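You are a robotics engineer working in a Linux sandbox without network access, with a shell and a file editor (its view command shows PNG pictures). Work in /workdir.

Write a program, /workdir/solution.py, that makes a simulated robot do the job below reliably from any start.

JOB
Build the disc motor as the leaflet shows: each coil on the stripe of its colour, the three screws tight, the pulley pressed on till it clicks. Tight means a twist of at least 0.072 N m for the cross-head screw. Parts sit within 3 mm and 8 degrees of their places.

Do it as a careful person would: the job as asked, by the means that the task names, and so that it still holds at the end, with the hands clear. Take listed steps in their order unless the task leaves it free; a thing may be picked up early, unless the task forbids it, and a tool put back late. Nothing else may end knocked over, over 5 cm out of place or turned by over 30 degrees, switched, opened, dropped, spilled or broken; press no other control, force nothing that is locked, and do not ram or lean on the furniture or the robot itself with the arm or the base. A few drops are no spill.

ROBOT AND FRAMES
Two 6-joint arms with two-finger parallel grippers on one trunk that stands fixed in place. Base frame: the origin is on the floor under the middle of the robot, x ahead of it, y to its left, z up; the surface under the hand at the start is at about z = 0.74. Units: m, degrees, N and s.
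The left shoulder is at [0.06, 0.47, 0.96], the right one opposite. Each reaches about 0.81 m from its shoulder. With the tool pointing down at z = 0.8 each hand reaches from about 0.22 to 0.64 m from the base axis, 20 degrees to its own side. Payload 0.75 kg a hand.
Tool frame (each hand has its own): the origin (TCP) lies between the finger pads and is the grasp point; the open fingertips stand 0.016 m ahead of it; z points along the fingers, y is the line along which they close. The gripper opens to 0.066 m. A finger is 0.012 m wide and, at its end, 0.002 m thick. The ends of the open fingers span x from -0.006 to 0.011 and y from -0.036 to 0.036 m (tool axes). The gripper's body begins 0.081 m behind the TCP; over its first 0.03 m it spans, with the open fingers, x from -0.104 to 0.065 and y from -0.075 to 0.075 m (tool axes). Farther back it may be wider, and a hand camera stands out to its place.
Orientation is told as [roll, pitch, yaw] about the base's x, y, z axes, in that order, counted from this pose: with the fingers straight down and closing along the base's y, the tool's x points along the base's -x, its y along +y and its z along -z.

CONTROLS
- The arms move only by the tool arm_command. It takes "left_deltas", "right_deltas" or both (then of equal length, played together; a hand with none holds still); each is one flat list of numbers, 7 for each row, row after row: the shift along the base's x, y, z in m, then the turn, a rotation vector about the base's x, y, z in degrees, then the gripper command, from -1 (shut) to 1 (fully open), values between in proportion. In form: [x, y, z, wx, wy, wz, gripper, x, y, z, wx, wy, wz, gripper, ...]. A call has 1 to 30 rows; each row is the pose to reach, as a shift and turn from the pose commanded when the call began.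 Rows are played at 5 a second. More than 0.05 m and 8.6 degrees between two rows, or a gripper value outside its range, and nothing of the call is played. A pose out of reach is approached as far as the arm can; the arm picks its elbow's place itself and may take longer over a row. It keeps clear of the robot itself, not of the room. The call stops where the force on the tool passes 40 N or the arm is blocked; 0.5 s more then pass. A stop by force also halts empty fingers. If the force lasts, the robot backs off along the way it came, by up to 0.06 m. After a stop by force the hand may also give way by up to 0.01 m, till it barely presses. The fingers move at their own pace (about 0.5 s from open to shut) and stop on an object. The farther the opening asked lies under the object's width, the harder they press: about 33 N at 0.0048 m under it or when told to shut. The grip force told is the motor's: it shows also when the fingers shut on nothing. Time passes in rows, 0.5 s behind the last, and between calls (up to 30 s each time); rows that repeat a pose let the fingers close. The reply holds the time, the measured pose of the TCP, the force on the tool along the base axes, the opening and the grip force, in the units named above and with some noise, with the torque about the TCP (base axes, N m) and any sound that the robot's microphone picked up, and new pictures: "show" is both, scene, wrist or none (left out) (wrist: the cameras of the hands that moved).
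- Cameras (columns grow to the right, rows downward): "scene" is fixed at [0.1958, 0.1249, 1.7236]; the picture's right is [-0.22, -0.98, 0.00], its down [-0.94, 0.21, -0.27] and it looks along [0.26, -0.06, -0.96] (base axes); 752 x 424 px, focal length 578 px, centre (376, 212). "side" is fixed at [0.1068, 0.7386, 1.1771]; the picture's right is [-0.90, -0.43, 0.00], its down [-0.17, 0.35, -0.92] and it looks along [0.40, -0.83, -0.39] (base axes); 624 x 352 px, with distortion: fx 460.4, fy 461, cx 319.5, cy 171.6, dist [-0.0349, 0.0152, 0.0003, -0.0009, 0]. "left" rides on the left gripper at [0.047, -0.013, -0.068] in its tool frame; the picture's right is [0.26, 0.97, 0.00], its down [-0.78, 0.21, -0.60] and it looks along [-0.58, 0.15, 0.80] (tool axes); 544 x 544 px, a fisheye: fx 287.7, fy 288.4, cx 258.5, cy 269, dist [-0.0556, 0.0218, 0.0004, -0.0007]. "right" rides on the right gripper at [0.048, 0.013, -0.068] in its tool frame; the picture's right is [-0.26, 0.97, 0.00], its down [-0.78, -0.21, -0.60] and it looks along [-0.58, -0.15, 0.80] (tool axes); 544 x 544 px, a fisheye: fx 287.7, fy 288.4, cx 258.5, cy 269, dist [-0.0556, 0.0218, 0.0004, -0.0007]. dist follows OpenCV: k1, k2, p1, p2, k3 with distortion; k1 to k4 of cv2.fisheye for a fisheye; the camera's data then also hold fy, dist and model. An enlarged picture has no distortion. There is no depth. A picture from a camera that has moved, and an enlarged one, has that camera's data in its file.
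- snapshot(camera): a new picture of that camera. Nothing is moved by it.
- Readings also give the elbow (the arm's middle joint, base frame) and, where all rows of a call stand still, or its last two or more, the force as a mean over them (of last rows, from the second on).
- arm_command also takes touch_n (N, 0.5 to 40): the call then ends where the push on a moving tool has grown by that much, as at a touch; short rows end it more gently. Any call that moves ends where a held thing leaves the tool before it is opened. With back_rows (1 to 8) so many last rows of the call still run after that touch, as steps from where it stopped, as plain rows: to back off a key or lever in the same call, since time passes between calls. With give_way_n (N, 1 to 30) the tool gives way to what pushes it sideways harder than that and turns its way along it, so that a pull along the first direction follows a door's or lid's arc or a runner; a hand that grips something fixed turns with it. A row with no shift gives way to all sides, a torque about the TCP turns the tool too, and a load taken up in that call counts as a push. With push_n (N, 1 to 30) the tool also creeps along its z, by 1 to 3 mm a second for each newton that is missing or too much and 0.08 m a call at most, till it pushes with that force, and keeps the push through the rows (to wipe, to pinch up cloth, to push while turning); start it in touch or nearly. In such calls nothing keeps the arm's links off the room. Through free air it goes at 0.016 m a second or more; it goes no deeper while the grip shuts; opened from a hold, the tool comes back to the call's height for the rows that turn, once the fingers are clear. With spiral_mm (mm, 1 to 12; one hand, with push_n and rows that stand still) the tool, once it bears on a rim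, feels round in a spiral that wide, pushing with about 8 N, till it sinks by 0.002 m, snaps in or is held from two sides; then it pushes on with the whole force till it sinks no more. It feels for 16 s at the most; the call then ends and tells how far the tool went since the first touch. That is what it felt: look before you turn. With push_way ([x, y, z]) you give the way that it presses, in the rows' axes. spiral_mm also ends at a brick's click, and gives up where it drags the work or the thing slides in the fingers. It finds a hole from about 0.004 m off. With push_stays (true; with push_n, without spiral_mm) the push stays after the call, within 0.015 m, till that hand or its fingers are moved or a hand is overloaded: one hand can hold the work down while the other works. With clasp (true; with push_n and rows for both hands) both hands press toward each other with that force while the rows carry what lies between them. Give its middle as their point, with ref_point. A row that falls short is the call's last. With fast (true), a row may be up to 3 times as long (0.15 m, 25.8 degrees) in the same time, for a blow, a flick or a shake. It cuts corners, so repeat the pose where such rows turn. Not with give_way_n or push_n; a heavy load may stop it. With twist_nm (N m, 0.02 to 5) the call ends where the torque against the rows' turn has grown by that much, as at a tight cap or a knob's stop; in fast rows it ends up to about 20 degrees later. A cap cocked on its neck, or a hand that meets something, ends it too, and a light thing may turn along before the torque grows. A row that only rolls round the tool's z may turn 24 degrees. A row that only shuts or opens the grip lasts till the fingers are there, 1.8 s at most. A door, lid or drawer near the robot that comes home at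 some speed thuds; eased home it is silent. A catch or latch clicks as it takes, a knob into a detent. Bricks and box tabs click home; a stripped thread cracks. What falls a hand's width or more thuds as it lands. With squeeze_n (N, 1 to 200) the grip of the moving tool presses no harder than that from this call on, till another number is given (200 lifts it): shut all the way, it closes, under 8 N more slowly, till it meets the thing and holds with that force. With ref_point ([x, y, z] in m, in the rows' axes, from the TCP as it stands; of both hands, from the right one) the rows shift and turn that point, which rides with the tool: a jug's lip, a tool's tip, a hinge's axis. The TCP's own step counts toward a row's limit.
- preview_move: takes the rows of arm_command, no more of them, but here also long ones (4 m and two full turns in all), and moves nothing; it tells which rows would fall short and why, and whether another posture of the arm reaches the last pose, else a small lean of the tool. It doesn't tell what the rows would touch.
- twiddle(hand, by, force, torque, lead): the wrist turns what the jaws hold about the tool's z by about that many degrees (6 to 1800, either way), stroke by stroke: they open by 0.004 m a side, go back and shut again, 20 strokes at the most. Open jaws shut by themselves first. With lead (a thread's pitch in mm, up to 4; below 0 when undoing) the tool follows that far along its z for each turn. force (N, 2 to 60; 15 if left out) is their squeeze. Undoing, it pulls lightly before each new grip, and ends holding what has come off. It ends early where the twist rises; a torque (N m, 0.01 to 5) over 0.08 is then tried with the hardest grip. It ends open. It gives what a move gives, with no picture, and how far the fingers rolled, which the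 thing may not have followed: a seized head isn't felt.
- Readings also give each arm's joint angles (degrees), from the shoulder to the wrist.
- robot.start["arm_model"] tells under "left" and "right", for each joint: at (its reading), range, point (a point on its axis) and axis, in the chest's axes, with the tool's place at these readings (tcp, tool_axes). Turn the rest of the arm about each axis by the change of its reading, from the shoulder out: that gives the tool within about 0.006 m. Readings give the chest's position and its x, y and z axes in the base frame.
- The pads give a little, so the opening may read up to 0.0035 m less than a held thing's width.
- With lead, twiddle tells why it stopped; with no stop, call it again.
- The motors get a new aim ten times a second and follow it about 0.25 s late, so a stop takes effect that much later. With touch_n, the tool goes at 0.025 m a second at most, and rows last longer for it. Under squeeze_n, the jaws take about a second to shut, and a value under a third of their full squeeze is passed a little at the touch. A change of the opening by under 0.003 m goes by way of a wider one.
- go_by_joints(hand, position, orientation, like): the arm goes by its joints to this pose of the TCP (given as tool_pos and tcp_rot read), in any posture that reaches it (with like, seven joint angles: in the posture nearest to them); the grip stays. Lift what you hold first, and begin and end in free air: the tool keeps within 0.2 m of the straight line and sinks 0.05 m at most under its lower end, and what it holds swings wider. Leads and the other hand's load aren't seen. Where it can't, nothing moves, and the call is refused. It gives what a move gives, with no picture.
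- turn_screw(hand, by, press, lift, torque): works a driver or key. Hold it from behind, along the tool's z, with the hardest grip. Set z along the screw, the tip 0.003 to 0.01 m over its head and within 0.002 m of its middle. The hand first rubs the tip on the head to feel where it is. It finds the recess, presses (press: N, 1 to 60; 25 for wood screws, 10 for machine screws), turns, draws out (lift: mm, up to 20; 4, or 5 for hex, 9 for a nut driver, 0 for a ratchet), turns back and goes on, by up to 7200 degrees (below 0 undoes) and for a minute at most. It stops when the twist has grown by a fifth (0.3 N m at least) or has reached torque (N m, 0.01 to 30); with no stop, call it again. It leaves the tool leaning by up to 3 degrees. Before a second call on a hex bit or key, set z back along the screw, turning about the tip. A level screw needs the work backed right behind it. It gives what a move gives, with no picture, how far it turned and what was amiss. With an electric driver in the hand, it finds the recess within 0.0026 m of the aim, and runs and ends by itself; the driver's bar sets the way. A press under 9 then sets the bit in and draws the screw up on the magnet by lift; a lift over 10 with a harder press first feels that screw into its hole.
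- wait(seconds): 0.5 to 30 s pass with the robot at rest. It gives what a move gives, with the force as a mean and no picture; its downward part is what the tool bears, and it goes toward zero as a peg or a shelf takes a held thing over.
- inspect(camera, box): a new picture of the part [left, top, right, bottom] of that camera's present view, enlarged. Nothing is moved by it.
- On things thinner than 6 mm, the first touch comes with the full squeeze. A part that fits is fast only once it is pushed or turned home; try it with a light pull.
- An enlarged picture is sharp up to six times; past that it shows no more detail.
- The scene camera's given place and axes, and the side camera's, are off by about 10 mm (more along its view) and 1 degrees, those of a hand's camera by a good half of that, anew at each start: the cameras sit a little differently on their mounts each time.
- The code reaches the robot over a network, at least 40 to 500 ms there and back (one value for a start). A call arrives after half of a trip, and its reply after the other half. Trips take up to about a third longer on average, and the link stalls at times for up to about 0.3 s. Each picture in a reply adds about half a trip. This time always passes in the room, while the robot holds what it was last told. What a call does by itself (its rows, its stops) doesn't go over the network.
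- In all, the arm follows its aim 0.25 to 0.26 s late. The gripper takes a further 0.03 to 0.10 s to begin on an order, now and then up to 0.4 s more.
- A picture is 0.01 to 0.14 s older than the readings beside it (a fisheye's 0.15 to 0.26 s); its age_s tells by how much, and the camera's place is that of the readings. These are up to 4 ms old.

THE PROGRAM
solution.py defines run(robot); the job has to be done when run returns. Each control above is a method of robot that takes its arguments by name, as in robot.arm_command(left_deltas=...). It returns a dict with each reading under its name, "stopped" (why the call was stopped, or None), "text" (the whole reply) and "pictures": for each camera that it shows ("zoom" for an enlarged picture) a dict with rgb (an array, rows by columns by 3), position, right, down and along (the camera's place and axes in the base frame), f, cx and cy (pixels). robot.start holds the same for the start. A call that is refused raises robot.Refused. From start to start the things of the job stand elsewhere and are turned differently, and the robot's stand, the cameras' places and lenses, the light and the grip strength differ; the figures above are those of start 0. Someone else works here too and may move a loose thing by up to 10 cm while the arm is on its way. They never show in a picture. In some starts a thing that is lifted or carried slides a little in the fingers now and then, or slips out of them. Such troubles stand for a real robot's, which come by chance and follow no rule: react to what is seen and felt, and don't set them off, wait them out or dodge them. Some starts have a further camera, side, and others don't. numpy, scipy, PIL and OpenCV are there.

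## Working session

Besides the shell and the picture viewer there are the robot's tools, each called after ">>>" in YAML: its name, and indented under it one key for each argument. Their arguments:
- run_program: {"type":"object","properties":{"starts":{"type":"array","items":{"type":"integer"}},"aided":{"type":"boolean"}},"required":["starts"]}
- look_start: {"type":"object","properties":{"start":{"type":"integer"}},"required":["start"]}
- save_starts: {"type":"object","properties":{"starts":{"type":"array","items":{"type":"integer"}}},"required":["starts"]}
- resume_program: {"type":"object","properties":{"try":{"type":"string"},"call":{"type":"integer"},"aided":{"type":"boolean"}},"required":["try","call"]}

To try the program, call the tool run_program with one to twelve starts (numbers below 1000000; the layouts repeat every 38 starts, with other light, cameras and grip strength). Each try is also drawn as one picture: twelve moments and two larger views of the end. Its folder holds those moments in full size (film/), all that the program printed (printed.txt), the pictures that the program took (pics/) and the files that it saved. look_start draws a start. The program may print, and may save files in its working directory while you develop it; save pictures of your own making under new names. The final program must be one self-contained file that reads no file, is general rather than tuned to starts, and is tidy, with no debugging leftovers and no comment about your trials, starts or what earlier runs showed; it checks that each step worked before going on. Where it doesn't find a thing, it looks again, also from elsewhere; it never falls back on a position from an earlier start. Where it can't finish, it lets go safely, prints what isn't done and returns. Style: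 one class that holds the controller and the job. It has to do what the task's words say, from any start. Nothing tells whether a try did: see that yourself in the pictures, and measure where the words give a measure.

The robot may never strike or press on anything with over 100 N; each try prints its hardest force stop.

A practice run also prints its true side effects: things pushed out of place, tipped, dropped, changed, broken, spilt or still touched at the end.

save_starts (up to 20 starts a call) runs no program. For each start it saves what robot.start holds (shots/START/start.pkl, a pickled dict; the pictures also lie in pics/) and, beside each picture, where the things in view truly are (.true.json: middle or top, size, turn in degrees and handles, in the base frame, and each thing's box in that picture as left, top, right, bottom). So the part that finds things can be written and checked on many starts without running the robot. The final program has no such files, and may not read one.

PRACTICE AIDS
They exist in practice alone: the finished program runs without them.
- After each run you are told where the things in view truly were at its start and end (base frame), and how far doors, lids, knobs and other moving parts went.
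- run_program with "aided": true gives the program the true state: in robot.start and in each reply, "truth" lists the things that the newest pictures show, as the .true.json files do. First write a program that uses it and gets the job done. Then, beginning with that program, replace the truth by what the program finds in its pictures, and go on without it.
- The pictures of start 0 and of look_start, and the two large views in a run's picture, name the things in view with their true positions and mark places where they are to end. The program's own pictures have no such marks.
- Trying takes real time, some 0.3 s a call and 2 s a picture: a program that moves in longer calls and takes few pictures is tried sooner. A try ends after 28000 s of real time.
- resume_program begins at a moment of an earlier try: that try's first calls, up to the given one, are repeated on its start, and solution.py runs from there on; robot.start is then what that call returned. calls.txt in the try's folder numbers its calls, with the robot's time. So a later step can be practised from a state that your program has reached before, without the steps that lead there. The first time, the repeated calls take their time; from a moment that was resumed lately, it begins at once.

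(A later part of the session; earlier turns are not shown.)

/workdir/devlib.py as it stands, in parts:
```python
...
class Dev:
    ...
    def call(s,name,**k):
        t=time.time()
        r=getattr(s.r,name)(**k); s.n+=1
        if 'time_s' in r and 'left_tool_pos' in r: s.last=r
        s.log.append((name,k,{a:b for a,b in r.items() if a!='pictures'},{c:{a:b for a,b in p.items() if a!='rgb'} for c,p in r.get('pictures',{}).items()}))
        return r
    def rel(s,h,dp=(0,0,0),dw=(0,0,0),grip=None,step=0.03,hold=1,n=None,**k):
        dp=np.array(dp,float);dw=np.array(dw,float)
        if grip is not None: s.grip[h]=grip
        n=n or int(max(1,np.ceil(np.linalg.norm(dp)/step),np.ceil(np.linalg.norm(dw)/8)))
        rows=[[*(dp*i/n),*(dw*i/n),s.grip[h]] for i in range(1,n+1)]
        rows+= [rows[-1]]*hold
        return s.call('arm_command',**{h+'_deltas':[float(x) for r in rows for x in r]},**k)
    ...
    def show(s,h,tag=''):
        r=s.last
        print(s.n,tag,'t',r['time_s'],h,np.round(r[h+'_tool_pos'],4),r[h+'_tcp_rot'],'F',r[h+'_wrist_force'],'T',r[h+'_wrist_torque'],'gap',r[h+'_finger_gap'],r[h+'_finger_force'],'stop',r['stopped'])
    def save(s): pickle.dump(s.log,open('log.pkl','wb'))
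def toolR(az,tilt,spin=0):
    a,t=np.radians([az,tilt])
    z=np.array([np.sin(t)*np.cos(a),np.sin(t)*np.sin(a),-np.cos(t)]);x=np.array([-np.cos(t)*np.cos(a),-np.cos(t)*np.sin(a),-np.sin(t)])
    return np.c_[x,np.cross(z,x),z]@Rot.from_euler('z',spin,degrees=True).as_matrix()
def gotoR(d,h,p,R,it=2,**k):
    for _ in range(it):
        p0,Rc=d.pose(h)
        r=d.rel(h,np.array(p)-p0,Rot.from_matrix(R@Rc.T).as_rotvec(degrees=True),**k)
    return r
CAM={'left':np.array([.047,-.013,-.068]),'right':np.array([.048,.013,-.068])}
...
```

View /workdir/v/a.png

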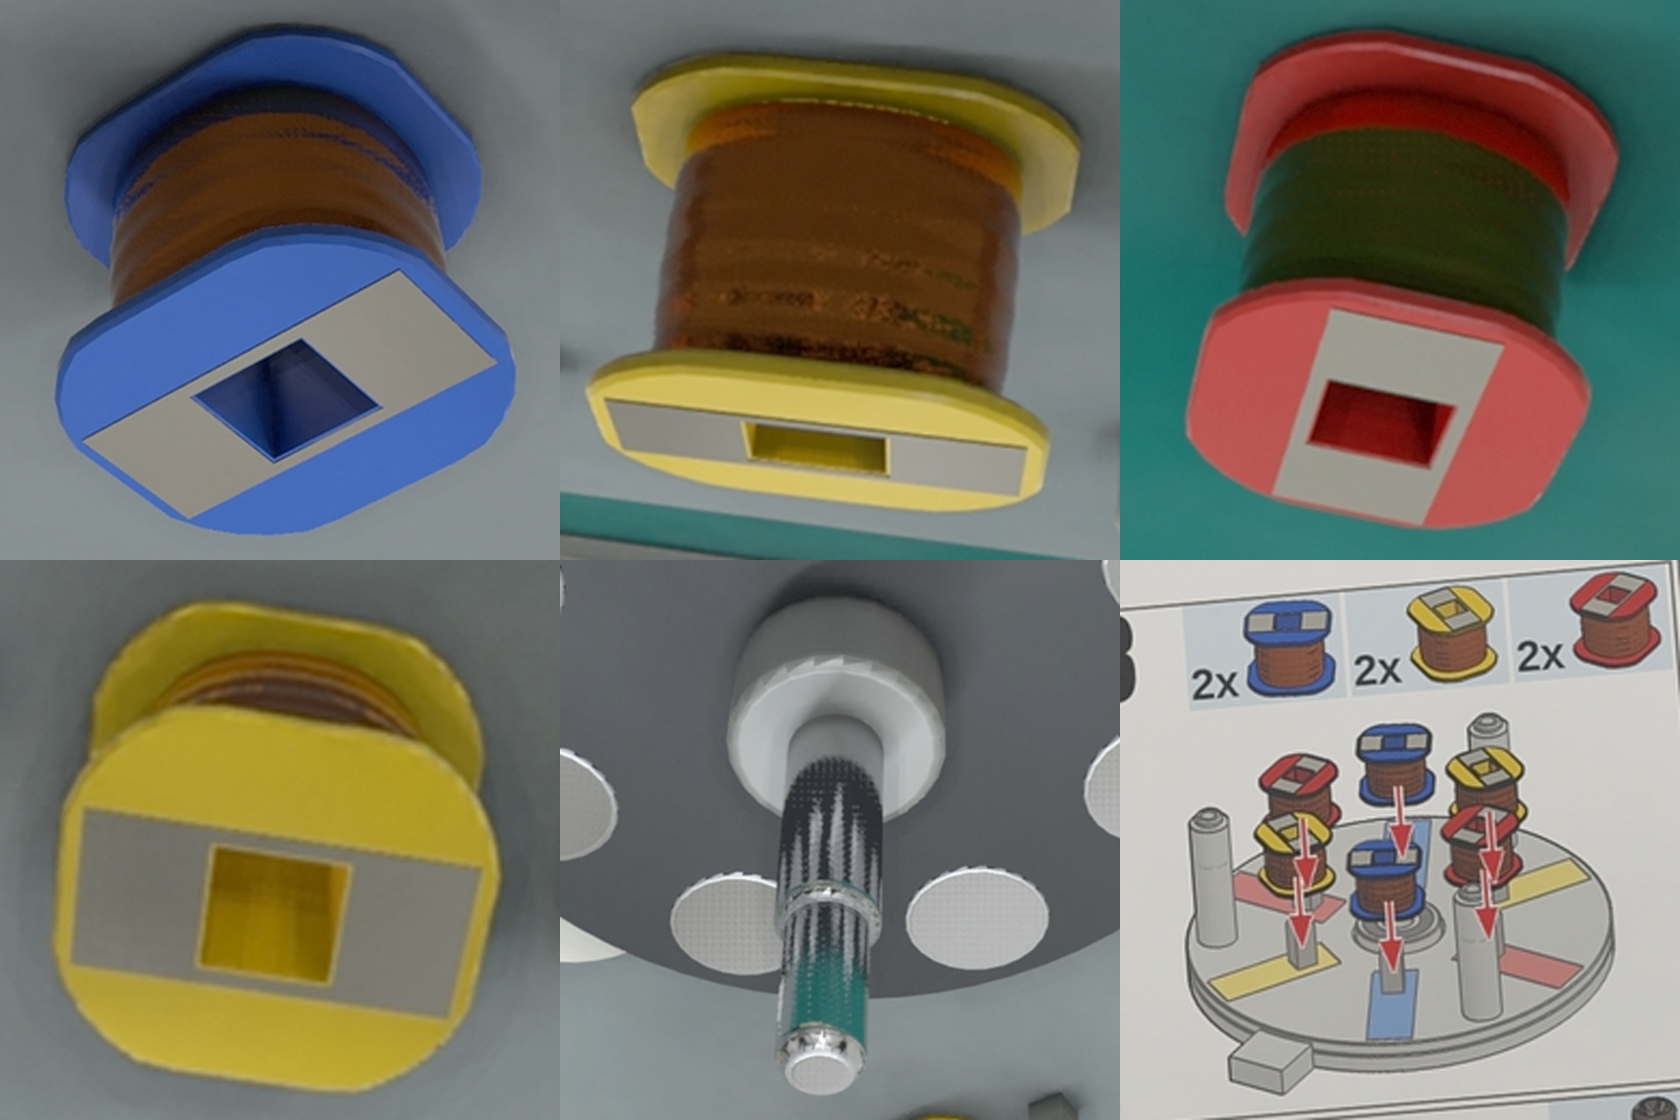

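```bash
cd /workdir; cat > e3.py <<'E'
def run(robot):
    d=Dev(robot); t0=time.time()
    T={t['name']:t for t in robot.start['truth']}
    B=np.array(T['three-armed end plate']['centre'])+(-.041,.19,0); B[2]=.76
    print('B',B)
    rng=np.random.default_rng(1)
    SH={'left':np.array([.06,.47,.96]),'right':np.array([.06,-.47,.96])}
    gotoR(d,'left',(.33,.36,1.0),toolR(0,0),1)
    for h,N in (('right',22),('left',10)):
        if h=='left': gotoR(d,'right',(.33,-.42,1.0),toolR(0,0),1)
        n=0
        while n<N:
            p=B+np.r_[rng.uniform(-.17,.08),rng.uniform(-.2,.3),rng.uniform(.12,.2)]
            if p[1]<B[1]-.15 and p[2]<.93: continue
            az=np.degrees(np.arctan2(p[1]-SH[h][1],p[0]-.06))
            R=toolR(az+rng.uniform(-40,40),rng.uniform(-10,30),rng.uniform(-70,70))
            w=p-.2*R[:,2]-SH[h]
            if not .42<np.linalg.norm(w)<.60: continue
            v=R.T@(B-p)-CAM[h]; v/=np.linalg.norm(v)
            if v@np.array([-.58,0,.8])<.8 or v[0]<-.62: continue
            gotoR(d,h,p,R,1,hold=3,step=.045); d.call('snapshot',camera=h); n+=1
            if h=='right' and n==2:
                for k in range(4): d.call('wait',seconds=1.0); d.show(h,'wait')
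                for ax in (0,2):
                    for sg in (1,-1):
                        for k in range(4):
                            d.rel(h,np.eye(3)[ax]*.001*sg,hold=0); d.show(h,f'step {ax} {sg}')
                for ax in range(3):
                  for sg in (1,-1):
                    d.rel(h,np.eye(3)[ax]*.02*sg,hold=2,n=3);d.rel(h,-np.eye(3)[ax]*.02*sg,hold=2,n=3); d.show(h,f'back {ax} {sg}'); d.call('snapshot',camera=h)
    for h in ('left','right'):
        for g in (1,0,-.7):
            d.rel(h,grip=g,hold=3); d.show(h); d.call('inspect',camera=h,box=[110,130,410,430])
    d.log.append(('start',B,{a:b for a,b in robot.start.items() if a!='pictures'},{c:{a:b for a,b in p.items() if a!='rgb'} for c,p in robot.start['pictures'].items()}))
    d.save(); print(time.time()-t0)
E
cat devlib.py e3.py > solution.py
```

```text
(no output)
```

>>> run_program:
  starts: [3,4,5,9]
  aided: true

```text
start 3: the program ran to its end; ended at 149 s after 116 calls; force stops 0; side effects: none; picture: runs/006_start3/film.png
truly, at the start (base frame, m): red coil middle [0.597, 0.196, 0.749], turned -149.0 degrees; yellow coil middle [0.442, 0.071, 0.758], turned 94.0 degrees; blue coil middle [0.411, -0.278, 0.758], turned -10.0 degrees; red coil middle [0.301, -0.122, 0.755], turned 136.0 degrees; yellow coil middle [0.584, -0.157, 0.758], turned -8.0 degrees; blue coil middle [0.542, 0.175, 0.755], turned 141.0 degrees; ball bearing middle [0.415, -0.005, 0.761], turned -90.0 degrees; ball bearing middle [0.355, -0.005, 0.761], turned -90.0 degrees; black magnet rotor middle [0.347, 0.091, 0.791], turned -87.0 degrees; brass spacer sleeve middle [0.361, -0.146, 0.755], turned 0.0 degrees; three-armed end plate middle [0.521, -0.31, 0.768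], turned -90.0 degrees; cross-head screw middle [0.406, -0.214, 0.759], turned 7.0 degrees; cross-head screw middle [0.313, 0.003, 0.759], turned -49.0 degrees; cross-head screw middle [0.422, -0.36, 0.759], turned 79.0 degrees; orange pulley middle [0.301, -0.29, 0.754], turned -178.0 degrees; stubby screwdriver middle [0.365, -0.358, 0.797], turned -84.0 degrees
truly, at the end (base frame, m): red coil middle [0.597, 0.196, 0.749], turned -149.0 degrees; yellow coil middle [0.442, 0.071, 0.758], turned 94.0 degrees; blue coil middle [0.411, -0.278, 0.758], turned -10.0 degrees; red coil middle [0.301, -0.122, 0.755], turned 136.0 degrees; yellow coil middle [0.584, -0.157, 0.758], turned -8.0 degrees; blue coil middle [0.542, 0.175, 0.755], turned 141.0 degrees; ball bearing middle [0.415, -0.005, 0.761], turned -90.0 degrees; ball bearing middle [0.355, -0.005, 0.761], turned -90.0 degrees; black magnet rotor middle [0.347, 0.091, 0.791], turned -87.0 degrees; brass spacer sleeve middle [0.361, -0.146, 0.755], turned 0.0 degrees; three-armed end plate middle [0.521, -0.31, 0.768], turned -90.0 degrees; cross-head screw middle [0.406, -0.214, 0.759], turned 7.0 degrees; cross-head screw middle [0.313, 0.003, 0.759], turned -49.0 degrees; cross-head screw middle [0.422, -0.36, 0.759], turned 79.0 degrees; orange pulley middle [0.301, -0.29, 0.754], turned -178.0 degrees; stubby screwdriver middle [0.365, -0.358, 0.797], turned -84.0 degrees
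[0.26, -0.1, 0.02] gap 0.066 0.0 stop None
20 step 2 1 t 24.1 right [ 0.32   -0.0563  0.9212] [12.7, -10.2, -27.8] F [-1.2, -1.6, -1.1] T [0.23, -0.12, 0.04] gap 0.066 0.0 stop None
21 step 2 1 t 25.0 right [ 0.3199 -0.0567  0.9212] [12.5, -10.2, -27.8] F [-0.9, -2.1, -1.4] T [0.26, -0.12, 0.06] gap 0.066 0.0 stop None
22 step 2 -1 t 25.9 right [ 0.3199 -0.0566  0.9213] [12.6, -10.2, -27.8] F [-0.3, -1.9, -1.8] T [0.2, -0.08, 0.04] gap 0.066 0.1 stop None
23 step 2 -1 t 26.8 right [ 0.3199 -0.0565  0.9214] [12.6, -10.2, -27.8] F [-2.6, -3.2, -1.0] T [0.14, -0.07, 0.01] gap 0.066 0.0 stop None
24 step 2 -1 t 27.7 right [ 0.3199 -0.0564  0.9215] [12.6, -10.2, -27.8] F [-0.1, -1.6, 0.6] T [-0.24, 0.13, -0.02] gap 0.066 0.1 stop None
25 step 2 -1 t 28.6 right [ 0.3201 -0.056   0.9216] [12.7, -10.2, -27.8] F [-0.3, -2.0, 1.9] T [-0.24, 0.16, -0.06] gap 0.066 0.1 stop None
27 back 0 1 t 32.0 right [ 0.3196 -0.0559  0.9118] [11.7, -10.2, -27.7] F [8.3, 11.9, -2.4] T [-0.15, 0.18, -0.09] gap 0.066 0.0 stop None
30 back 0 -1 t 35.6 right [ 0.3177 -0.0569  0.9211] [12.9, -10.3, -27.8] F [-5.6, -9.4, -1.0] T [0.21, -0.14, 0.06] gap 0.066 0.0 stop None
33 back 1 1 t 39.3 right [ 0.3185 -0.0551  0.9119] [11.7, -10.3, -27.6] F [6.0, 13.0, -0.9] T [-0.29, 0.04, -0.02] gap 0.066 0.0 stop None
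36 back 1 -1 t 42.9 right [ 0.3196 -0.0584  0.9212] [12.8, -10.3, -27.8] F [-5.3, -10.5, -1.3] T [0.25, -0.15, 0.07] gap 0.066 0.1 stop None
39 back 2 1 t 46.6 right [ 0.3205 -0.0547  0.9253] [13.3, -10.2, -27.9] F [1.0, 1.3, 4.3] T [-0.23, 0.18, -0.11] gap 0.066 0.2 stop None
42 back 2 -1 t 50.2 right [ 0.319  -0.058   0.9105] [11.6, -10.3, -27.8] F [0.0, 0.0, -6.6] T [0.23, -0.2, 0.1] gap 0.066 0.1 stop None
105  t 139.4 left [0.4033 0.1103 0.8974] [-7.1, -11.1, -25.6] F [9.3, -9.8, -1.4] T [0.23, 0.13, -0.05] gap 0.0663 0.1 stop None
107  t 141.3 left [0.4033 0.1105 0.8978] [-7.2, -11.2, -25.2] F [9.9, -10.6, -1.8] T [0.12, 0.26, 0.01] gap 0.0326 0.0 stop None
109  t 143.3 left [0.4026 0.1102 0.8982] [-7.4, -11.1, -25.1] F [5.5, -5.8, -2.9] T [-0.16, -0.27, 0.0] gap 0.0099 0.0 stop None
111  t 145.1 right [ 0.3315 -0.4183  1.0102] [1.7, 0.2, -0.2] F [1.1, 0.2, -1.0] T [0.01, -0.06, -0.02] gap 0.066 0.0 stop None
113  t 147.0 right [ 0.3317 -0.4182  1.0102] [1.7, 0.2, -0.2] F [3.6, 0.3, 0.7] T [0.02, 0.18, -0.02] gap 0.0331 0.1 stop None
115  t 149.0 right [ 0.3317 -0.4182  1.0102] [1.7, 0.2, -0.2] F [3.5, -0.3, 1.1] T [0.03, 0.14, 0.04] gap 0.0098 0.0 stop None
209.71852946281433

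start 4: the program ran to its end; ended at 144 s after 116 calls; force stops 0; side effects: none; picture: runs/006_start4/film.png
truly, at the start (base frame, m): red coil middle [0.49, 0.214, 0.758], turned -118.0 degrees; yellow coil middle [0.468, 0.043, 0.758], turned 147.0 degrees; blue coil middle [0.586, 0.05, 0.758], turned 56.0 degrees; red coil middle [0.352, -0.062, 0.758], turned 71.0 degrees; yellow coil middle [0.588, 0.121, 0.758], turned -130.0 degrees; blue coil middle [0.565, 0.246, 0.749], turned -32.0 degrees; ball bearing middle [0.415, 0.045, 0.761], turned -90.0 degrees; ball bearing middle [0.355, 0.045, 0.761], turned -90.0 degrees; black magnet rotor middle [0.343, 0.153, 0.791], turned -151.0 degrees; brass spacer sleeve middle [0.499, 0.155, 0.755], turned -126.0 degrees; three-armed end plate middle [0.521, -0.26, 0.768], turned -90.0 degrees; cross-head screw middle [0.437, 0.091, 0.759], turned -148.0 degrees; cross-head screw middle [0.32, -0.161, 0.759], turned -109.0 degrees; cross-head screw middle [0.341, -0.128, 0.759], turned -100.0 degrees; orange pulley middle [0.413, -0.216, 0.757], turned 172.0 degrees; motor base middle [0.471, -0.07, 0.78], turned -90.0 degrees
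truly, at the end (base frame, m): red coil middle [0.49, 0.214, 0.758], turned -118.0 degrees; yellow coil middle [0.468, 0.043, 0.758], turned 147.0 degrees; blue coil middle [0.586, 0.05, 0.758], turned 56.0 degrees; red coil middle [0.352, -0.062, 0.758], turned 71.0 degrees; yellow coil middle [0.588, 0.121, 0.758], turned -130.0 degrees; blue coil middle [0.565, 0.246, 0.749], turned -32.0 degrees; ball bearing middle [0.415, 0.045, 0.761], turned -90.0 degrees; ball bearing middle [0.355, 0.045, 0.761], turned -90.0 degrees; black magnet rotor middle [0.343, 0.153, 0.791], turned -151.0 degrees; brass spacer sleeve middle [0.499, 0.155, 0.755], turned -126.0 degrees; three-armed end plate middle [0.521, -0.26, 0.768], turned -90.0 degrees; cross-head screw middle [0.437, 0.091, 0.759], turned -148.0 degrees; cross-head screw middle [0.32, -0.161, 0.759], turned -109.0 degrees; cross-head screw middle [0.341, -0.128, 0.759], turned -100.0 degrees; orange pulley middle [0.413, -0.216, 0.757], turned 172.0 degrees; stubby screwdriver middle [0.365, -0.309, 0.797], turned -84.0 degrees
] F [4.9, 2.5, -0.7] T [0.12, -0.26, -0.02] gap 0.0661 0.1 stop None
20 step 2 1 t 23.1 right [ 0.4371 -0.2132  0.9349] [13.3, -6.7, -2.9] F [1.1, 0.2, -2.3] T [0.16, -0.27, -0.08] gap 0.0661 0.1 stop None
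21 step 2 1 t 23.9 right [ 0.4366 -0.2134  0.9349] [13.3, -6.6, -2.9] F [-0.4, -0.8, -2.4] T [0.14, -0.27, -0.02] gap 0.0661 0.0 stop None
22 step 2 -1 t 24.7 right [ 0.4366 -0.2134  0.935 ] [13.3, -6.6, -2.9] F [3.0, 0.9, -1.4] T [-0.02, 0.03, 0.03] gap 0.0661 0.0 stop None
23 step 2 -1 t 25.6 right [ 0.4366 -0.2134  0.9351] [13.3, -6.6, -2.9] F [3.9, 2.2, 1.5] T [-0.12, 0.22, 0.08] gap 0.0661 0.1 stop None
24 step 2 -1 t 26.4 right [ 0.4375 -0.213   0.9352] [13.4, -6.8, -3.0] F [4.3, 2.6, 2.0] T [-0.21, 0.21, 0.07] gap 0.0661 0.1 stop None
25 step 2 -1 t 27.2 right [ 0.4379 -0.2126  0.9351] [13.5, -6.9, -3.0] F [5.1, 3.9, 2.2] T [-0.23, 0.23, 0.07] gap 0.0661 0.0 stop None
27 back 0 1 t 30.5 right [ 0.4388 -0.213   0.9282] [13.1, -6.2, -2.9] F [12.8, 7.6, -0.6] T [-0.08, 0.3, 0.05] gap 0.0661 0.1 stop None
30 back 0 -1 t 34.0 right [ 0.4345 -0.2121  0.9348] [13.5, -7.0, -3.0] F [-10.5, -5.3, -2.2] T [0.03, -0.25, -0.02] gap 0.0661 0.1 stop None
33 back 1 1 t 37.4 right [ 0.4366 -0.2113  0.9284] [13.0, -6.3, -2.9] F [11.6, 7.3, -0.4] T [-0.2, 0.2, 0.01] gap 0.0661 0.1 stop None
36 back 1 -1 t 40.9 right [ 0.4346 -0.2145  0.9349] [13.6, -6.9, -3.0] F [-8.8, -5.9, -0.9] T [0.12, -0.11, -0.01] gap 0.0661 0.0 stop None
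39 back 2 1 t 44.6 right [ 0.4382 -0.2126  0.9398] [13.8, -7.5, -3.2] F [2.8, 0.8, 4.8] T [-0.25, 0.23, 0.05] gap 0.0661 0.1 stop None
42 back 2 -1 t 48.0 right [ 0.4342 -0.2144  0.9235] [12.8, -5.7, -2.8] F [-0.4, 0.7, -7.8] T [0.19, -0.23, -0.03] gap 0.0661 0.1 stop None
105  t 134.8 left [0.4089 0.1063 0.9245] [-5.9, -14.6, -15.5] F [10.3, -10.3, -1.0] T [0.16, 0.27, 0.04] gap 0.0661 0.0 stop None
107  t 136.7 left [0.4089 0.1064 0.9247] [-5.9, -14.7, -15.6] F [6.6, -6.3, -2.7] T [-0.14, 0.04, 0.03] gap 0.033 0.1 stop None
109  t 138.7 left [0.409  0.1065 0.9252] [-5.9, -14.7, -15.6] F [7.2, -7.1, -0.7] T [0.06, 0.16, 0.04] gap 0.0098 0.0 stop None
111  t 140.3 right [ 0.3286 -0.4179  1.0177] [1.8, -0.7, 0.1] F [2.6, 0.9, 0.5] T [0.01, -0.05, 0.01] gap 0.0661 0.1 stop None
113  t 142.1 right [ 0.3286 -0.4179  1.0177] [1.8, -0.7, 0.1] F [3.3, 0.8, 0.2] T [0.06, 0.14, -0.02] gap 0.0329 0.1 stop None
115  t 144.0 right [ 0.3286 -0.4179  1.0177] [1.8, -0.7, 0.1] F [3.4, 1.3, -0.4] T [0.06, 0.08, 0.0] gap 0.0099 0.1 stop None
203.2311544418335

start 5: the program ran to its end; ended at 146 s after 116 calls; force stops 0; side effects: none; picture: runs/006_start5/film.png
truly, at the start (base frame, m): red coil middle [0.558, 0.163, 0.758], turned -104.0 degrees; yellow coil middle [0.652, -0.135, 0.754], turned -104.0 degrees; blue coil middle [0.44, -0.236, 0.758], turned 81.0 degrees; red coil middle [0.648, 0.168, 0.755], turned 74.0 degrees; yellow coil middle [0.649, -0.078, 0.755], turned -57.0 degrees; blue coil middle [0.39, 0.084, 0.758], turned 138.0 degrees; ball bearing middle [0.465, -0.005, 0.761], turned -90.0 degrees; ball bearing middle [0.405, -0.005, 0.761], turned -90.0 degrees; black magnet rotor middle [0.437, 0.186, 0.782], turned -105.0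 degrees; brass spacer sleeve middle [0.536, 0.046, 0.755], turned 97.0 degrees; three-armed end plate middle [0.571, -0.31, 0.768], turned -90.0 degrees; cross-head screw middle [0.462, -0.272, 0.759], turned 157.0 degrees; cross-head screw middle [0.341, -0.296, 0.75], turned -14.0 degrees; cross-head screw middle [0.468, -0.305, 0.759], turned -147.0 degrees; orange pulley middle [0.351, -0.072, 0.754], turned -175.0 degrees; stubby screwdriver middle [0.415, -0.359, 0.797], turned -84.0 degrees
truly, at the end (base frame, m): red coil middle [0.558, 0.163, 0.758], turned -104.0 degrees; yellow coil middle [0.652, -0.135, 0.754], turned -104.0 degrees; blue coil middle [0.44, -0.236, 0.758], turned 81.0 degrees; red coil middle [0.648, 0.168, 0.755], turned 74.0 degrees; yellow coil middle [0.649, -0.078, 0.755], turned -57.0 degrees; blue coil middle [0.39, 0.084, 0.758], turned 138.0 degrees; ball bearing middle [0.465, -0.005, 0.761], turned -90.0 degrees; ball bearing middle [0.405, -0.005, 0.761], turned -90.0 degrees; black magnet rotor middle [0.437, 0.186, 0.782], turned -105.0 degrees; brass spacer sleeve middle [0.536, 0.046, 0.755], turned 97.0 degrees; three-armed end plate middle [0.571, -0.31, 0.768], turned -90.0 degrees; cross-head screw middle [0.462, -0.272, 0.759], turned 157.0 degrees; cross-head screw middle [0.341, -0.296, 0.75], turned -14.0 degrees; cross-head screw middle [0.468, -0.305, 0.759], turned -147.0 degrees; orange pulley middle [0.351, -0.072, 0.754], turned -175.0 degrees; stubby screwdriver middle [0.415, -0.359, 0.797], turned -84.0 degrees
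0, -1.2] T [0.07, -0.29, 0.0] gap 0.0657 0.0 stop None
20 step 2 1 t 23.9 right [ 0.4893 -0.2645  0.9243] [12.2, -6.7, -11.3] F [3.2, 0.9, -1.9] T [0.06, -0.32, -0.05] gap 0.0657 0.0 stop None
21 step 2 1 t 24.8 right [ 0.4887 -0.2646  0.924 ] [12.1, -6.6, -11.3] F [-1.1, -0.6, -3.2] T [0.09, -0.36, 0.01] gap 0.0657 0.1 stop None
22 step 2 -1 t 25.7 right [ 0.4887 -0.2646  0.9242] [12.1, -6.6, -11.3] F [3.9, 2.4, -0.9] T [-0.04, -0.02, 0.0] gap 0.0657 0.1 stop None
23 step 2 -1 t 26.5 right [ 0.4887 -0.2646  0.9242] [12.1, -6.6, -11.3] F [5.3, 1.9, -0.2] T [-0.14, 0.18, 0.04] gap 0.0657 0.0 stop None
24 step 2 -1 t 27.4 right [ 0.4889 -0.2645  0.9242] [12.1, -6.7, -11.3] F [6.5, 2.2, 1.1] T [-0.18, 0.29, 0.06] gap 0.0657 0.1 stop None
25 step 2 -1 t 28.3 right [ 0.4894 -0.2644  0.9244] [12.2, -6.8, -11.3] F [5.1, 1.1, 1.5] T [-0.19, 0.32, 0.07] gap 0.0657 0.1 stop None
27 back 0 1 t 31.6 right [ 0.4892 -0.2646  0.9173] [11.8, -6.2, -11.3] F [12.0, 4.0, -0.8] T [-0.09, 0.22, 0.05] gap 0.0657 0.0 stop None
30 back 0 -1 t 35.2 right [ 0.4869 -0.2639  0.9258] [12.4, -7.1, -11.4] F [-10.8, -4.2, -1.3] T [0.07, -0.31, -0.05] gap 0.0657 0.1 stop None
33 back 1 1 t 38.7 right [ 0.4887 -0.2634  0.9183] [11.8, -6.2, -11.3] F [11.3, 5.2, -0.6] T [-0.2, 0.26, 0.06] gap 0.0657 0.0 stop None
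36 back 1 -1 t 42.5 right [ 0.4874 -0.2647  0.9246] [12.4, -6.9, -11.4] F [-8.9, -4.4, -2.2] T [0.16, -0.26, -0.04] gap 0.0657 0.1 stop None
39 back 2 1 t 46.1 right [ 0.49   -0.2639  0.9288] [12.5, -7.2, -11.5] F [2.9, 1.0, 3.4] T [-0.17, 0.28, 0.09] gap 0.0657 0.3 stop None
42 back 2 -1 t 49.8 right [ 0.4871 -0.2646  0.9153] [11.8, -6.0, -11.2] F [-0.5, 0.0, -5.6] T [0.18, -0.27, -0.07] gap 0.0657 0.0 stop None
105  t 136.5 left [0.4987 0.0648 0.9123] [-4.5, -13.1, -25.1] F [-14.1, 12.7, -2.6] T [-0.25, -0.13, 0.04] gap 0.066 0.0 stop None
107  t 138.4 left [0.4997 0.064  0.9125] [-4.6, -13.4, -25.1] F [2.6, -2.1, 3.0] T [0.08, 0.26, 0.01] gap 0.0329 0.0 stop None
109  t 140.3 left [0.4999 0.0644 0.9122] [-4.5, -13.4, -25.1] F [1.7, -1.8, 1.7] T [-0.06, 0.07, -0.03] gap 0.01 0.0 stop None
111  t 142.0 right [ 0.3299 -0.4169  1.0183] [1.9, -0.4, 0.1] F [2.4, 0.7, 0.4] T [0.07, -0.02, -0.02] gap 0.0657 0.0 stop None
113  t 143.9 right [ 0.3298 -0.4169  1.0183] [1.9, -0.4, 0.1] F [3.6, 1.3, 0.2] T [0.02, 0.11, -0.02] gap 0.0329 0.1 stop None
115  t 145.8 right [ 0.3298 -0.4169  1.0183] [1.9, -0.4, 0.1] F [2.4, 1.3, 0.2] T [0.03, 0.08, 0.0] gap 0.0104 0.1 stop None
204.04572558403015

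start 9: the program ran to its end; ended at 166 s after 116 calls; force stops 0; side effects: none; picture: runs/006_start9/film.png
truly, at the start (base frame, m): red coil middle [0.531, 0.204, 0.758], turned 58.0 degrees; yellow coil middle [0.559, 0.151, 0.758], turned -51.0 degrees; blue coil middle [0.652, 0.293, 0.749], turned 95.0 degrees; red coil middle [0.3, 0.146, 0.754], turned 99.0 degrees; yellow coil middle [0.563, 0.295, 0.758], turned 107.0 degrees; blue coil middle [0.301, 0.048, 0.755], turned 0.0 degrees; ball bearing middle [0.415, 0.145, 0.761], turned -90.0 degrees; ball bearing middle [0.355, 0.145, 0.761], turned -90.0 degrees; black magnet rotor middle [0.378, 0.267, 0.791], turned -46.0 degrees; brass spacer sleeve middle [0.325, -0.155, 0.755], turned 174.0 degrees; three-armed end plate middle [0.521, -0.16, 0.768], turned -90.0 degrees; cross-head screw middle [0.438, -0.211, 0.759], turned 103.0 degrees; cross-head screw middle [0.311, 0.001, 0.759], turned -62.0 degrees; cross-head screw middle [0.446, -0.25, 0.759], turned 52.0 degrees; orange pulley middle [0.425, -0.1, 0.757], turned -13.0 degrees; stubby screwdriver middle [0.365, -0.208, 0.797], turned -84.0 degrees
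truly, at the end (base frame, m): red coil middle [0.531, 0.204, 0.758], turned 58.0 degrees; yellow coil middle [0.559, 0.151, 0.758], turned -51.0 degrees; blue coil middle [0.652, 0.293, 0.749], turned 95.0 degrees; red coil middle [0.3, 0.146, 0.754], turned 99.0 degrees; yellow coil middle [0.563, 0.295, 0.758], turned 107.0 degrees; blue coil middle [0.301, 0.048, 0.755], turned 0.0 degrees; ball bearing middle [0.415, 0.145, 0.761], turned -90.0 degrees; ball bearing middle [0.355, 0.145, 0.761], turned -90.0 degrees; black magnet rotor middle [0.378, 0.267, 0.791], turned -46.0 degrees; brass spacer sleeve middle [0.325, -0.155, 0.755], turned 174.0 degrees; three-armed end plate middle [0.521, -0.16, 0.768], turned -90.0 degrees; cross-head screw middle [0.438, -0.211, 0.759], turned 103.0 degrees; cross-head screw middle [0.311, 0.001, 0.759], turned -62.0 degrees; cross-head screw middle [0.446, -0.25, 0.759], turned 52.0 degrees; orange pulley middle [0.425, -0.1, 0.757], turned -13.0 degrees; motor base middle [0.47, 0.03, 0.78], turned -90.0 degrees
.4, 6.3] F [1.3, 0.8, -2.8] T [0.22, -0.22, -0.04] gap 0.0658 0.1 stop None
20 step 2 1 t 25.3 right [ 0.438  -0.1127  0.9298] [13.2, -6.3, 6.3] F [0.7, 0.3, -4.2] T [0.28, -0.22, -0.07] gap 0.0658 0.0 stop None
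21 step 2 1 t 26.3 right [ 0.4374 -0.1132  0.9298] [13.1, -6.1, 6.4] F [-2.1, -2.3, -4.4] T [0.3, -0.24, -0.03] gap 0.0658 0.2 stop None
22 step 2 -1 t 27.2 right [ 0.4375 -0.1131  0.9301] [13.1, -6.1, 6.4] F [4.2, 3.0, -1.4] T [0.01, 0.08, 0.02] gap 0.0658 0.1 stop None
23 step 2 -1 t 28.2 right [ 0.4375 -0.1131  0.9302] [13.1, -6.2, 6.4] F [3.8, 2.9, -0.3] T [-0.13, 0.18, 0.04] gap 0.0658 0.2 stop None
24 step 2 -1 t 29.2 right [ 0.438  -0.1124  0.9306] [13.2, -6.4, 6.3] F [6.5, 4.5, 1.8] T [-0.24, 0.3, 0.02] gap 0.0658 0.1 stop None
25 step 2 -1 t 30.1 right [ 0.4382 -0.1122  0.9302] [13.3, -6.4, 6.3] F [8.4, 7.5, 1.5] T [-0.24, 0.26, 0.04] gap 0.0658 0.1 stop None
27 back 0 1 t 33.7 right [ 0.4378 -0.1134  0.924 ] [12.9, -5.8, 6.5] F [13.0, 10.0, -0.5] T [-0.12, 0.33, 0.04] gap 0.0658 0.0 stop None
30 back 0 -1 t 37.6 right [ 0.4352 -0.113   0.9325] [13.4, -6.9, 6.3] F [-10.2, -8.9, -1.7] T [0.14, -0.33, -0.05] gap 0.0658 0.0 stop None
33 back 1 1 t 41.5 right [ 0.4373 -0.1119  0.9218] [12.8, -5.9, 6.4] F [13.1, 11.3, -0.5] T [-0.29, 0.23, 0.03] gap 0.0658 0.0 stop None
36 back 1 -1 t 45.5 right [ 0.4373 -0.1137  0.9339] [13.6, -6.9, 6.3] F [-10.2, -9.1, -1.4] T [0.28, -0.2, -0.02] gap 0.0658 0.1 stop None
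39 back 2 1 t 49.4 right [ 0.4383 -0.1127  0.9373] [13.6, -7.0, 6.1] F [3.4, 2.0, 3.6] T [-0.23, 0.21, 0.07] gap 0.0658 0.0 stop None
42 back 2 -1 t 53.4 right [ 0.436  -0.114   0.9244] [13.0, -6.0, 6.4] F [-2.4, -1.8, -5.0] T [0.23, -0.23, -0.04] gap 0.0658 0.1 stop None
105  t 154.4 left [0.5487 0.1628 0.9027] [1.2, -2.3, -65.1] F [-18.0, 10.2, -1.8] T [-0.1, -0.25, -0.01] gap 0.0659 0.1 stop None
107  t 156.6 left [0.5487 0.1626 0.9024] [1.2, -2.3, -65.1] F [4.9, -2.8, 2.7] T [0.22, 0.22, 0.01] gap 0.0329 0.0 stop None
109  t 158.8 left [0.5485 0.1623 0.9019] [1.1, -2.3, -65.0] F [1.6, -1.9, 1.4] T [0.09, 0.01, 0.0] gap 0.0101 0.0 stop None
111  t 160.7 right [ 0.3295 -0.4197  1.0072] [-0.4, -0.4, -0.3] F [1.5, 0.2, -0.8] T [0.0, -0.07, 0.03] gap 0.0658 0.1 stop None
113  t 162.9 right [ 0.3298 -0.4204  1.0075] [-0.6, -0.4, -0.3] F [4.2, -0.2, -0.2] T [0.07, 0.07, 0.0] gap 0.0331 0.0 stop None
115  t 165.1 right [ 0.3296 -0.4201  1.0075] [-0.5, -0.4, -0.3] F [3.3, 1.3, 0.3] T [-0.07, -0.09, 0.0] gap 0.0099 0.1 stop None
214.50354099273682
```

```bash
cd /workdir; ls runs; tail -qn1 runs/*_start{3,4,5,9}/printed.txt; head -27 runs/*_start4/printed.txt | cut -c1-130
```

```text
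002_start0
004_start0
005_start0
006_start3
006_start4
006_start5
006_start9
209.71852946281433
203.2311544418335
204.04572558403015
214.50354099273682
B [ 0.48 -0.07  0.76]
6 wait t 9.0 right [ 0.4342 -0.2123  0.9343] [13.3, -6.7, -3.0] F [-0.6, 0.0, -0.6] T [-0.15, 0.13, 0.02] gap 0.0661 0.1 stop None
7 wait t 10.6 right [ 0.4342 -0.2122  0.9344] [13.3, -6.7, -3.1] F [0.2, 0.0, -0.4] T [-0.16, 0.15, 0.02] gap 0.0661 0.1 stop None
8 wait t 12.2 right [ 0.4343 -0.2122  0.9345] [13.3, -6.7, -3.1] F [-0.7, 0.4, -0.7] T [-0.13, 0.08, 0.04] gap 0.0661 0.1 stop Non
9 wait t 13.8 right [ 0.4344 -0.2122  0.9346] [13.3, -6.7, -3.1] F [-0.5, 0.1, 0.3] T [-0.15, 0.07, 0.06] gap 0.0661 0.1 stop None
10 step 0 1 t 14.6 right [ 0.4345 -0.2121  0.9347] [13.3, -6.7, -3.0] F [-6.8, -3.6, -1.1] T [-0.07, -0.11, 0.03] gap 0.0661 0.1 s
11 step 0 1 t 15.5 right [ 0.4352 -0.2125  0.9351] [13.4, -6.8, -2.9] F [-9.6, -5.1, -1.0] T [-0.11, -0.08, 0.02] gap 0.0661 0.0 s
12 step 0 1 t 16.3 right [ 0.4366 -0.2127  0.9359] [13.5, -7.0, -3.0] F [-9.5, -5.9, -2.1] T [-0.02, -0.24, -0.04] gap 0.0661 0.1 
13 step 0 1 t 17.2 right [ 0.4382 -0.2126  0.9355] [13.5, -7.0, -3.0] F [-10.2, -5.2, -2.1] T [0.04, -0.3, -0.02] gap 0.0661 0.1 s
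14 step 0 -1 t 18.0 right [ 0.4384 -0.2126  0.9356] [13.5, -7.0, -3.0] F [-5.2, -3.6, 0.0] T [-0.01, -0.13, 0.01] gap 0.0661 0.1 s
15 step 0 -1 t 18.9 right [ 0.4384 -0.2125  0.9356] [13.5, -7.0, -3.0] F [-1.4, -1.6, 1.3] T [-0.1, 0.0, 0.01] gap 0.0661 0.1 stop
16 step 0 -1 t 19.7 right [ 0.4384 -0.2126  0.9355] [13.5, -7.0, -3.0] F [2.6, 1.0, 1.0] T [-0.12, 0.13, 0.06] gap 0.0661 0.1 stop
17 step 0 -1 t 20.6 right [ 0.4382 -0.2126  0.9353] [13.5, -7.0, -3.0] F [6.8, 3.5, 2.4] T [-0.19, 0.24, 0.07] gap 0.0661 0.1 stop
18 step 2 1 t 21.4 right [ 0.438  -0.2127  0.9351] [13.5, -6.9, -3.0] F [6.4, 3.8, 1.7] T [-0.14, 0.07, 0.06] gap 0.0661 0.0 stop 
19 step 2 1 t 22.2 right [ 0.4379 -0.2128  0.935 ] [13.5, -6.9, -3.0] F [4.9, 2.5, -0.7] T [0.12, -0.26, -0.02] gap 0.0661 0.1 sto
20 step 2 1 t 23.1 right [ 0.4371 -0.2132  0.9349] [13.3, -6.7, -2.9] F [1.1, 0.2, -2.3] T [0.16, -0.27, -0.08] gap 0.0661 0.1 sto
21 step 2 1 t 23.9 right [ 0.4366 -0.2134  0.9349] [13.3, -6.6, -2.9] F [-0.4, -0.8, -2.4] T [0.14, -0.27, -0.02] gap 0.0661 0.0 s
22 step 2 -1 t 24.7 right [ 0.4366 -0.2134  0.935 ] [13.3, -6.6, -2.9] F [3.0, 0.9, -1.4] T [-0.02, 0.03, 0.03] gap 0.0661 0.0 sto
23 step 2 -1 t 25.6 right [ 0.4366 -0.2134  0.9351] [13.3, -6.6, -2.9] F [3.9, 2.2, 1.5] T [-0.12, 0.22, 0.08] gap 0.0661 0.1 stop
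24 step 2 -1 t 26.4 right [ 0.4375 -0.213   0.9352] [13.4, -6.8, -3.0] F [4.3, 2.6, 2.0] T [-0.21, 0.21, 0.07] gap 0.0661 0.1 stop
25 step 2 -1 t 27.2 right [ 0.4379 -0.2126  0.9351] [13.5, -6.9, -3.0] F [5.1, 3.9, 2.2] T [-0.23, 0.23, 0.07] gap 0.0661 0.0 stop
27 back 0 1 t 30.5 right [ 0.4388 -0.213   0.9282] [13.1, -6.2, -2.9] F [12.8, 7.6, -0.6] T [-0.08, 0.3, 0.05] gap 0.0661 0.1 stop
30 back 0 -1 t 34.0 right [ 0.4345 -0.2121  0.9348] [13.5, -7.0, -3.0] F [-10.5, -5.3, -2.2] T [0.03, -0.25, -0.02] gap 0.0661 0.1
33 back 1 1 t 37.4 right [ 0.4366 -0.2113  0.9284] [13.0, -6.3, -2.9] F [11.6, 7.3, -0.4] T [-0.2, 0.2, 0.01] gap 0.0661 0.1 stop 
36 back 1 -1 t 40.9 right [ 0.4346 -0.2145  0.9349] [13.6, -6.9, -3.0] F [-8.8, -5.9, -0.9] T [0.12, -0.11, -0.01] gap 0.0661 0.0 
39 back 2 1 t 44.6 right [ 0.4382 -0.2126  0.9398] [13.8, -7.5, -3.2] F [2.8, 0.8, 4.8] T [-0.25, 0.23, 0.05] gap 0.0661 0.1 stop 
42 back 2 -1 t 48.0 right [ 0.4342 -0.2144  0.9235] [12.8, -5.7, -2.8] F [-0.4, 0.7, -7.8] T [0.19, -0.23, -0.03] gap 0.0661 0.1 s
```

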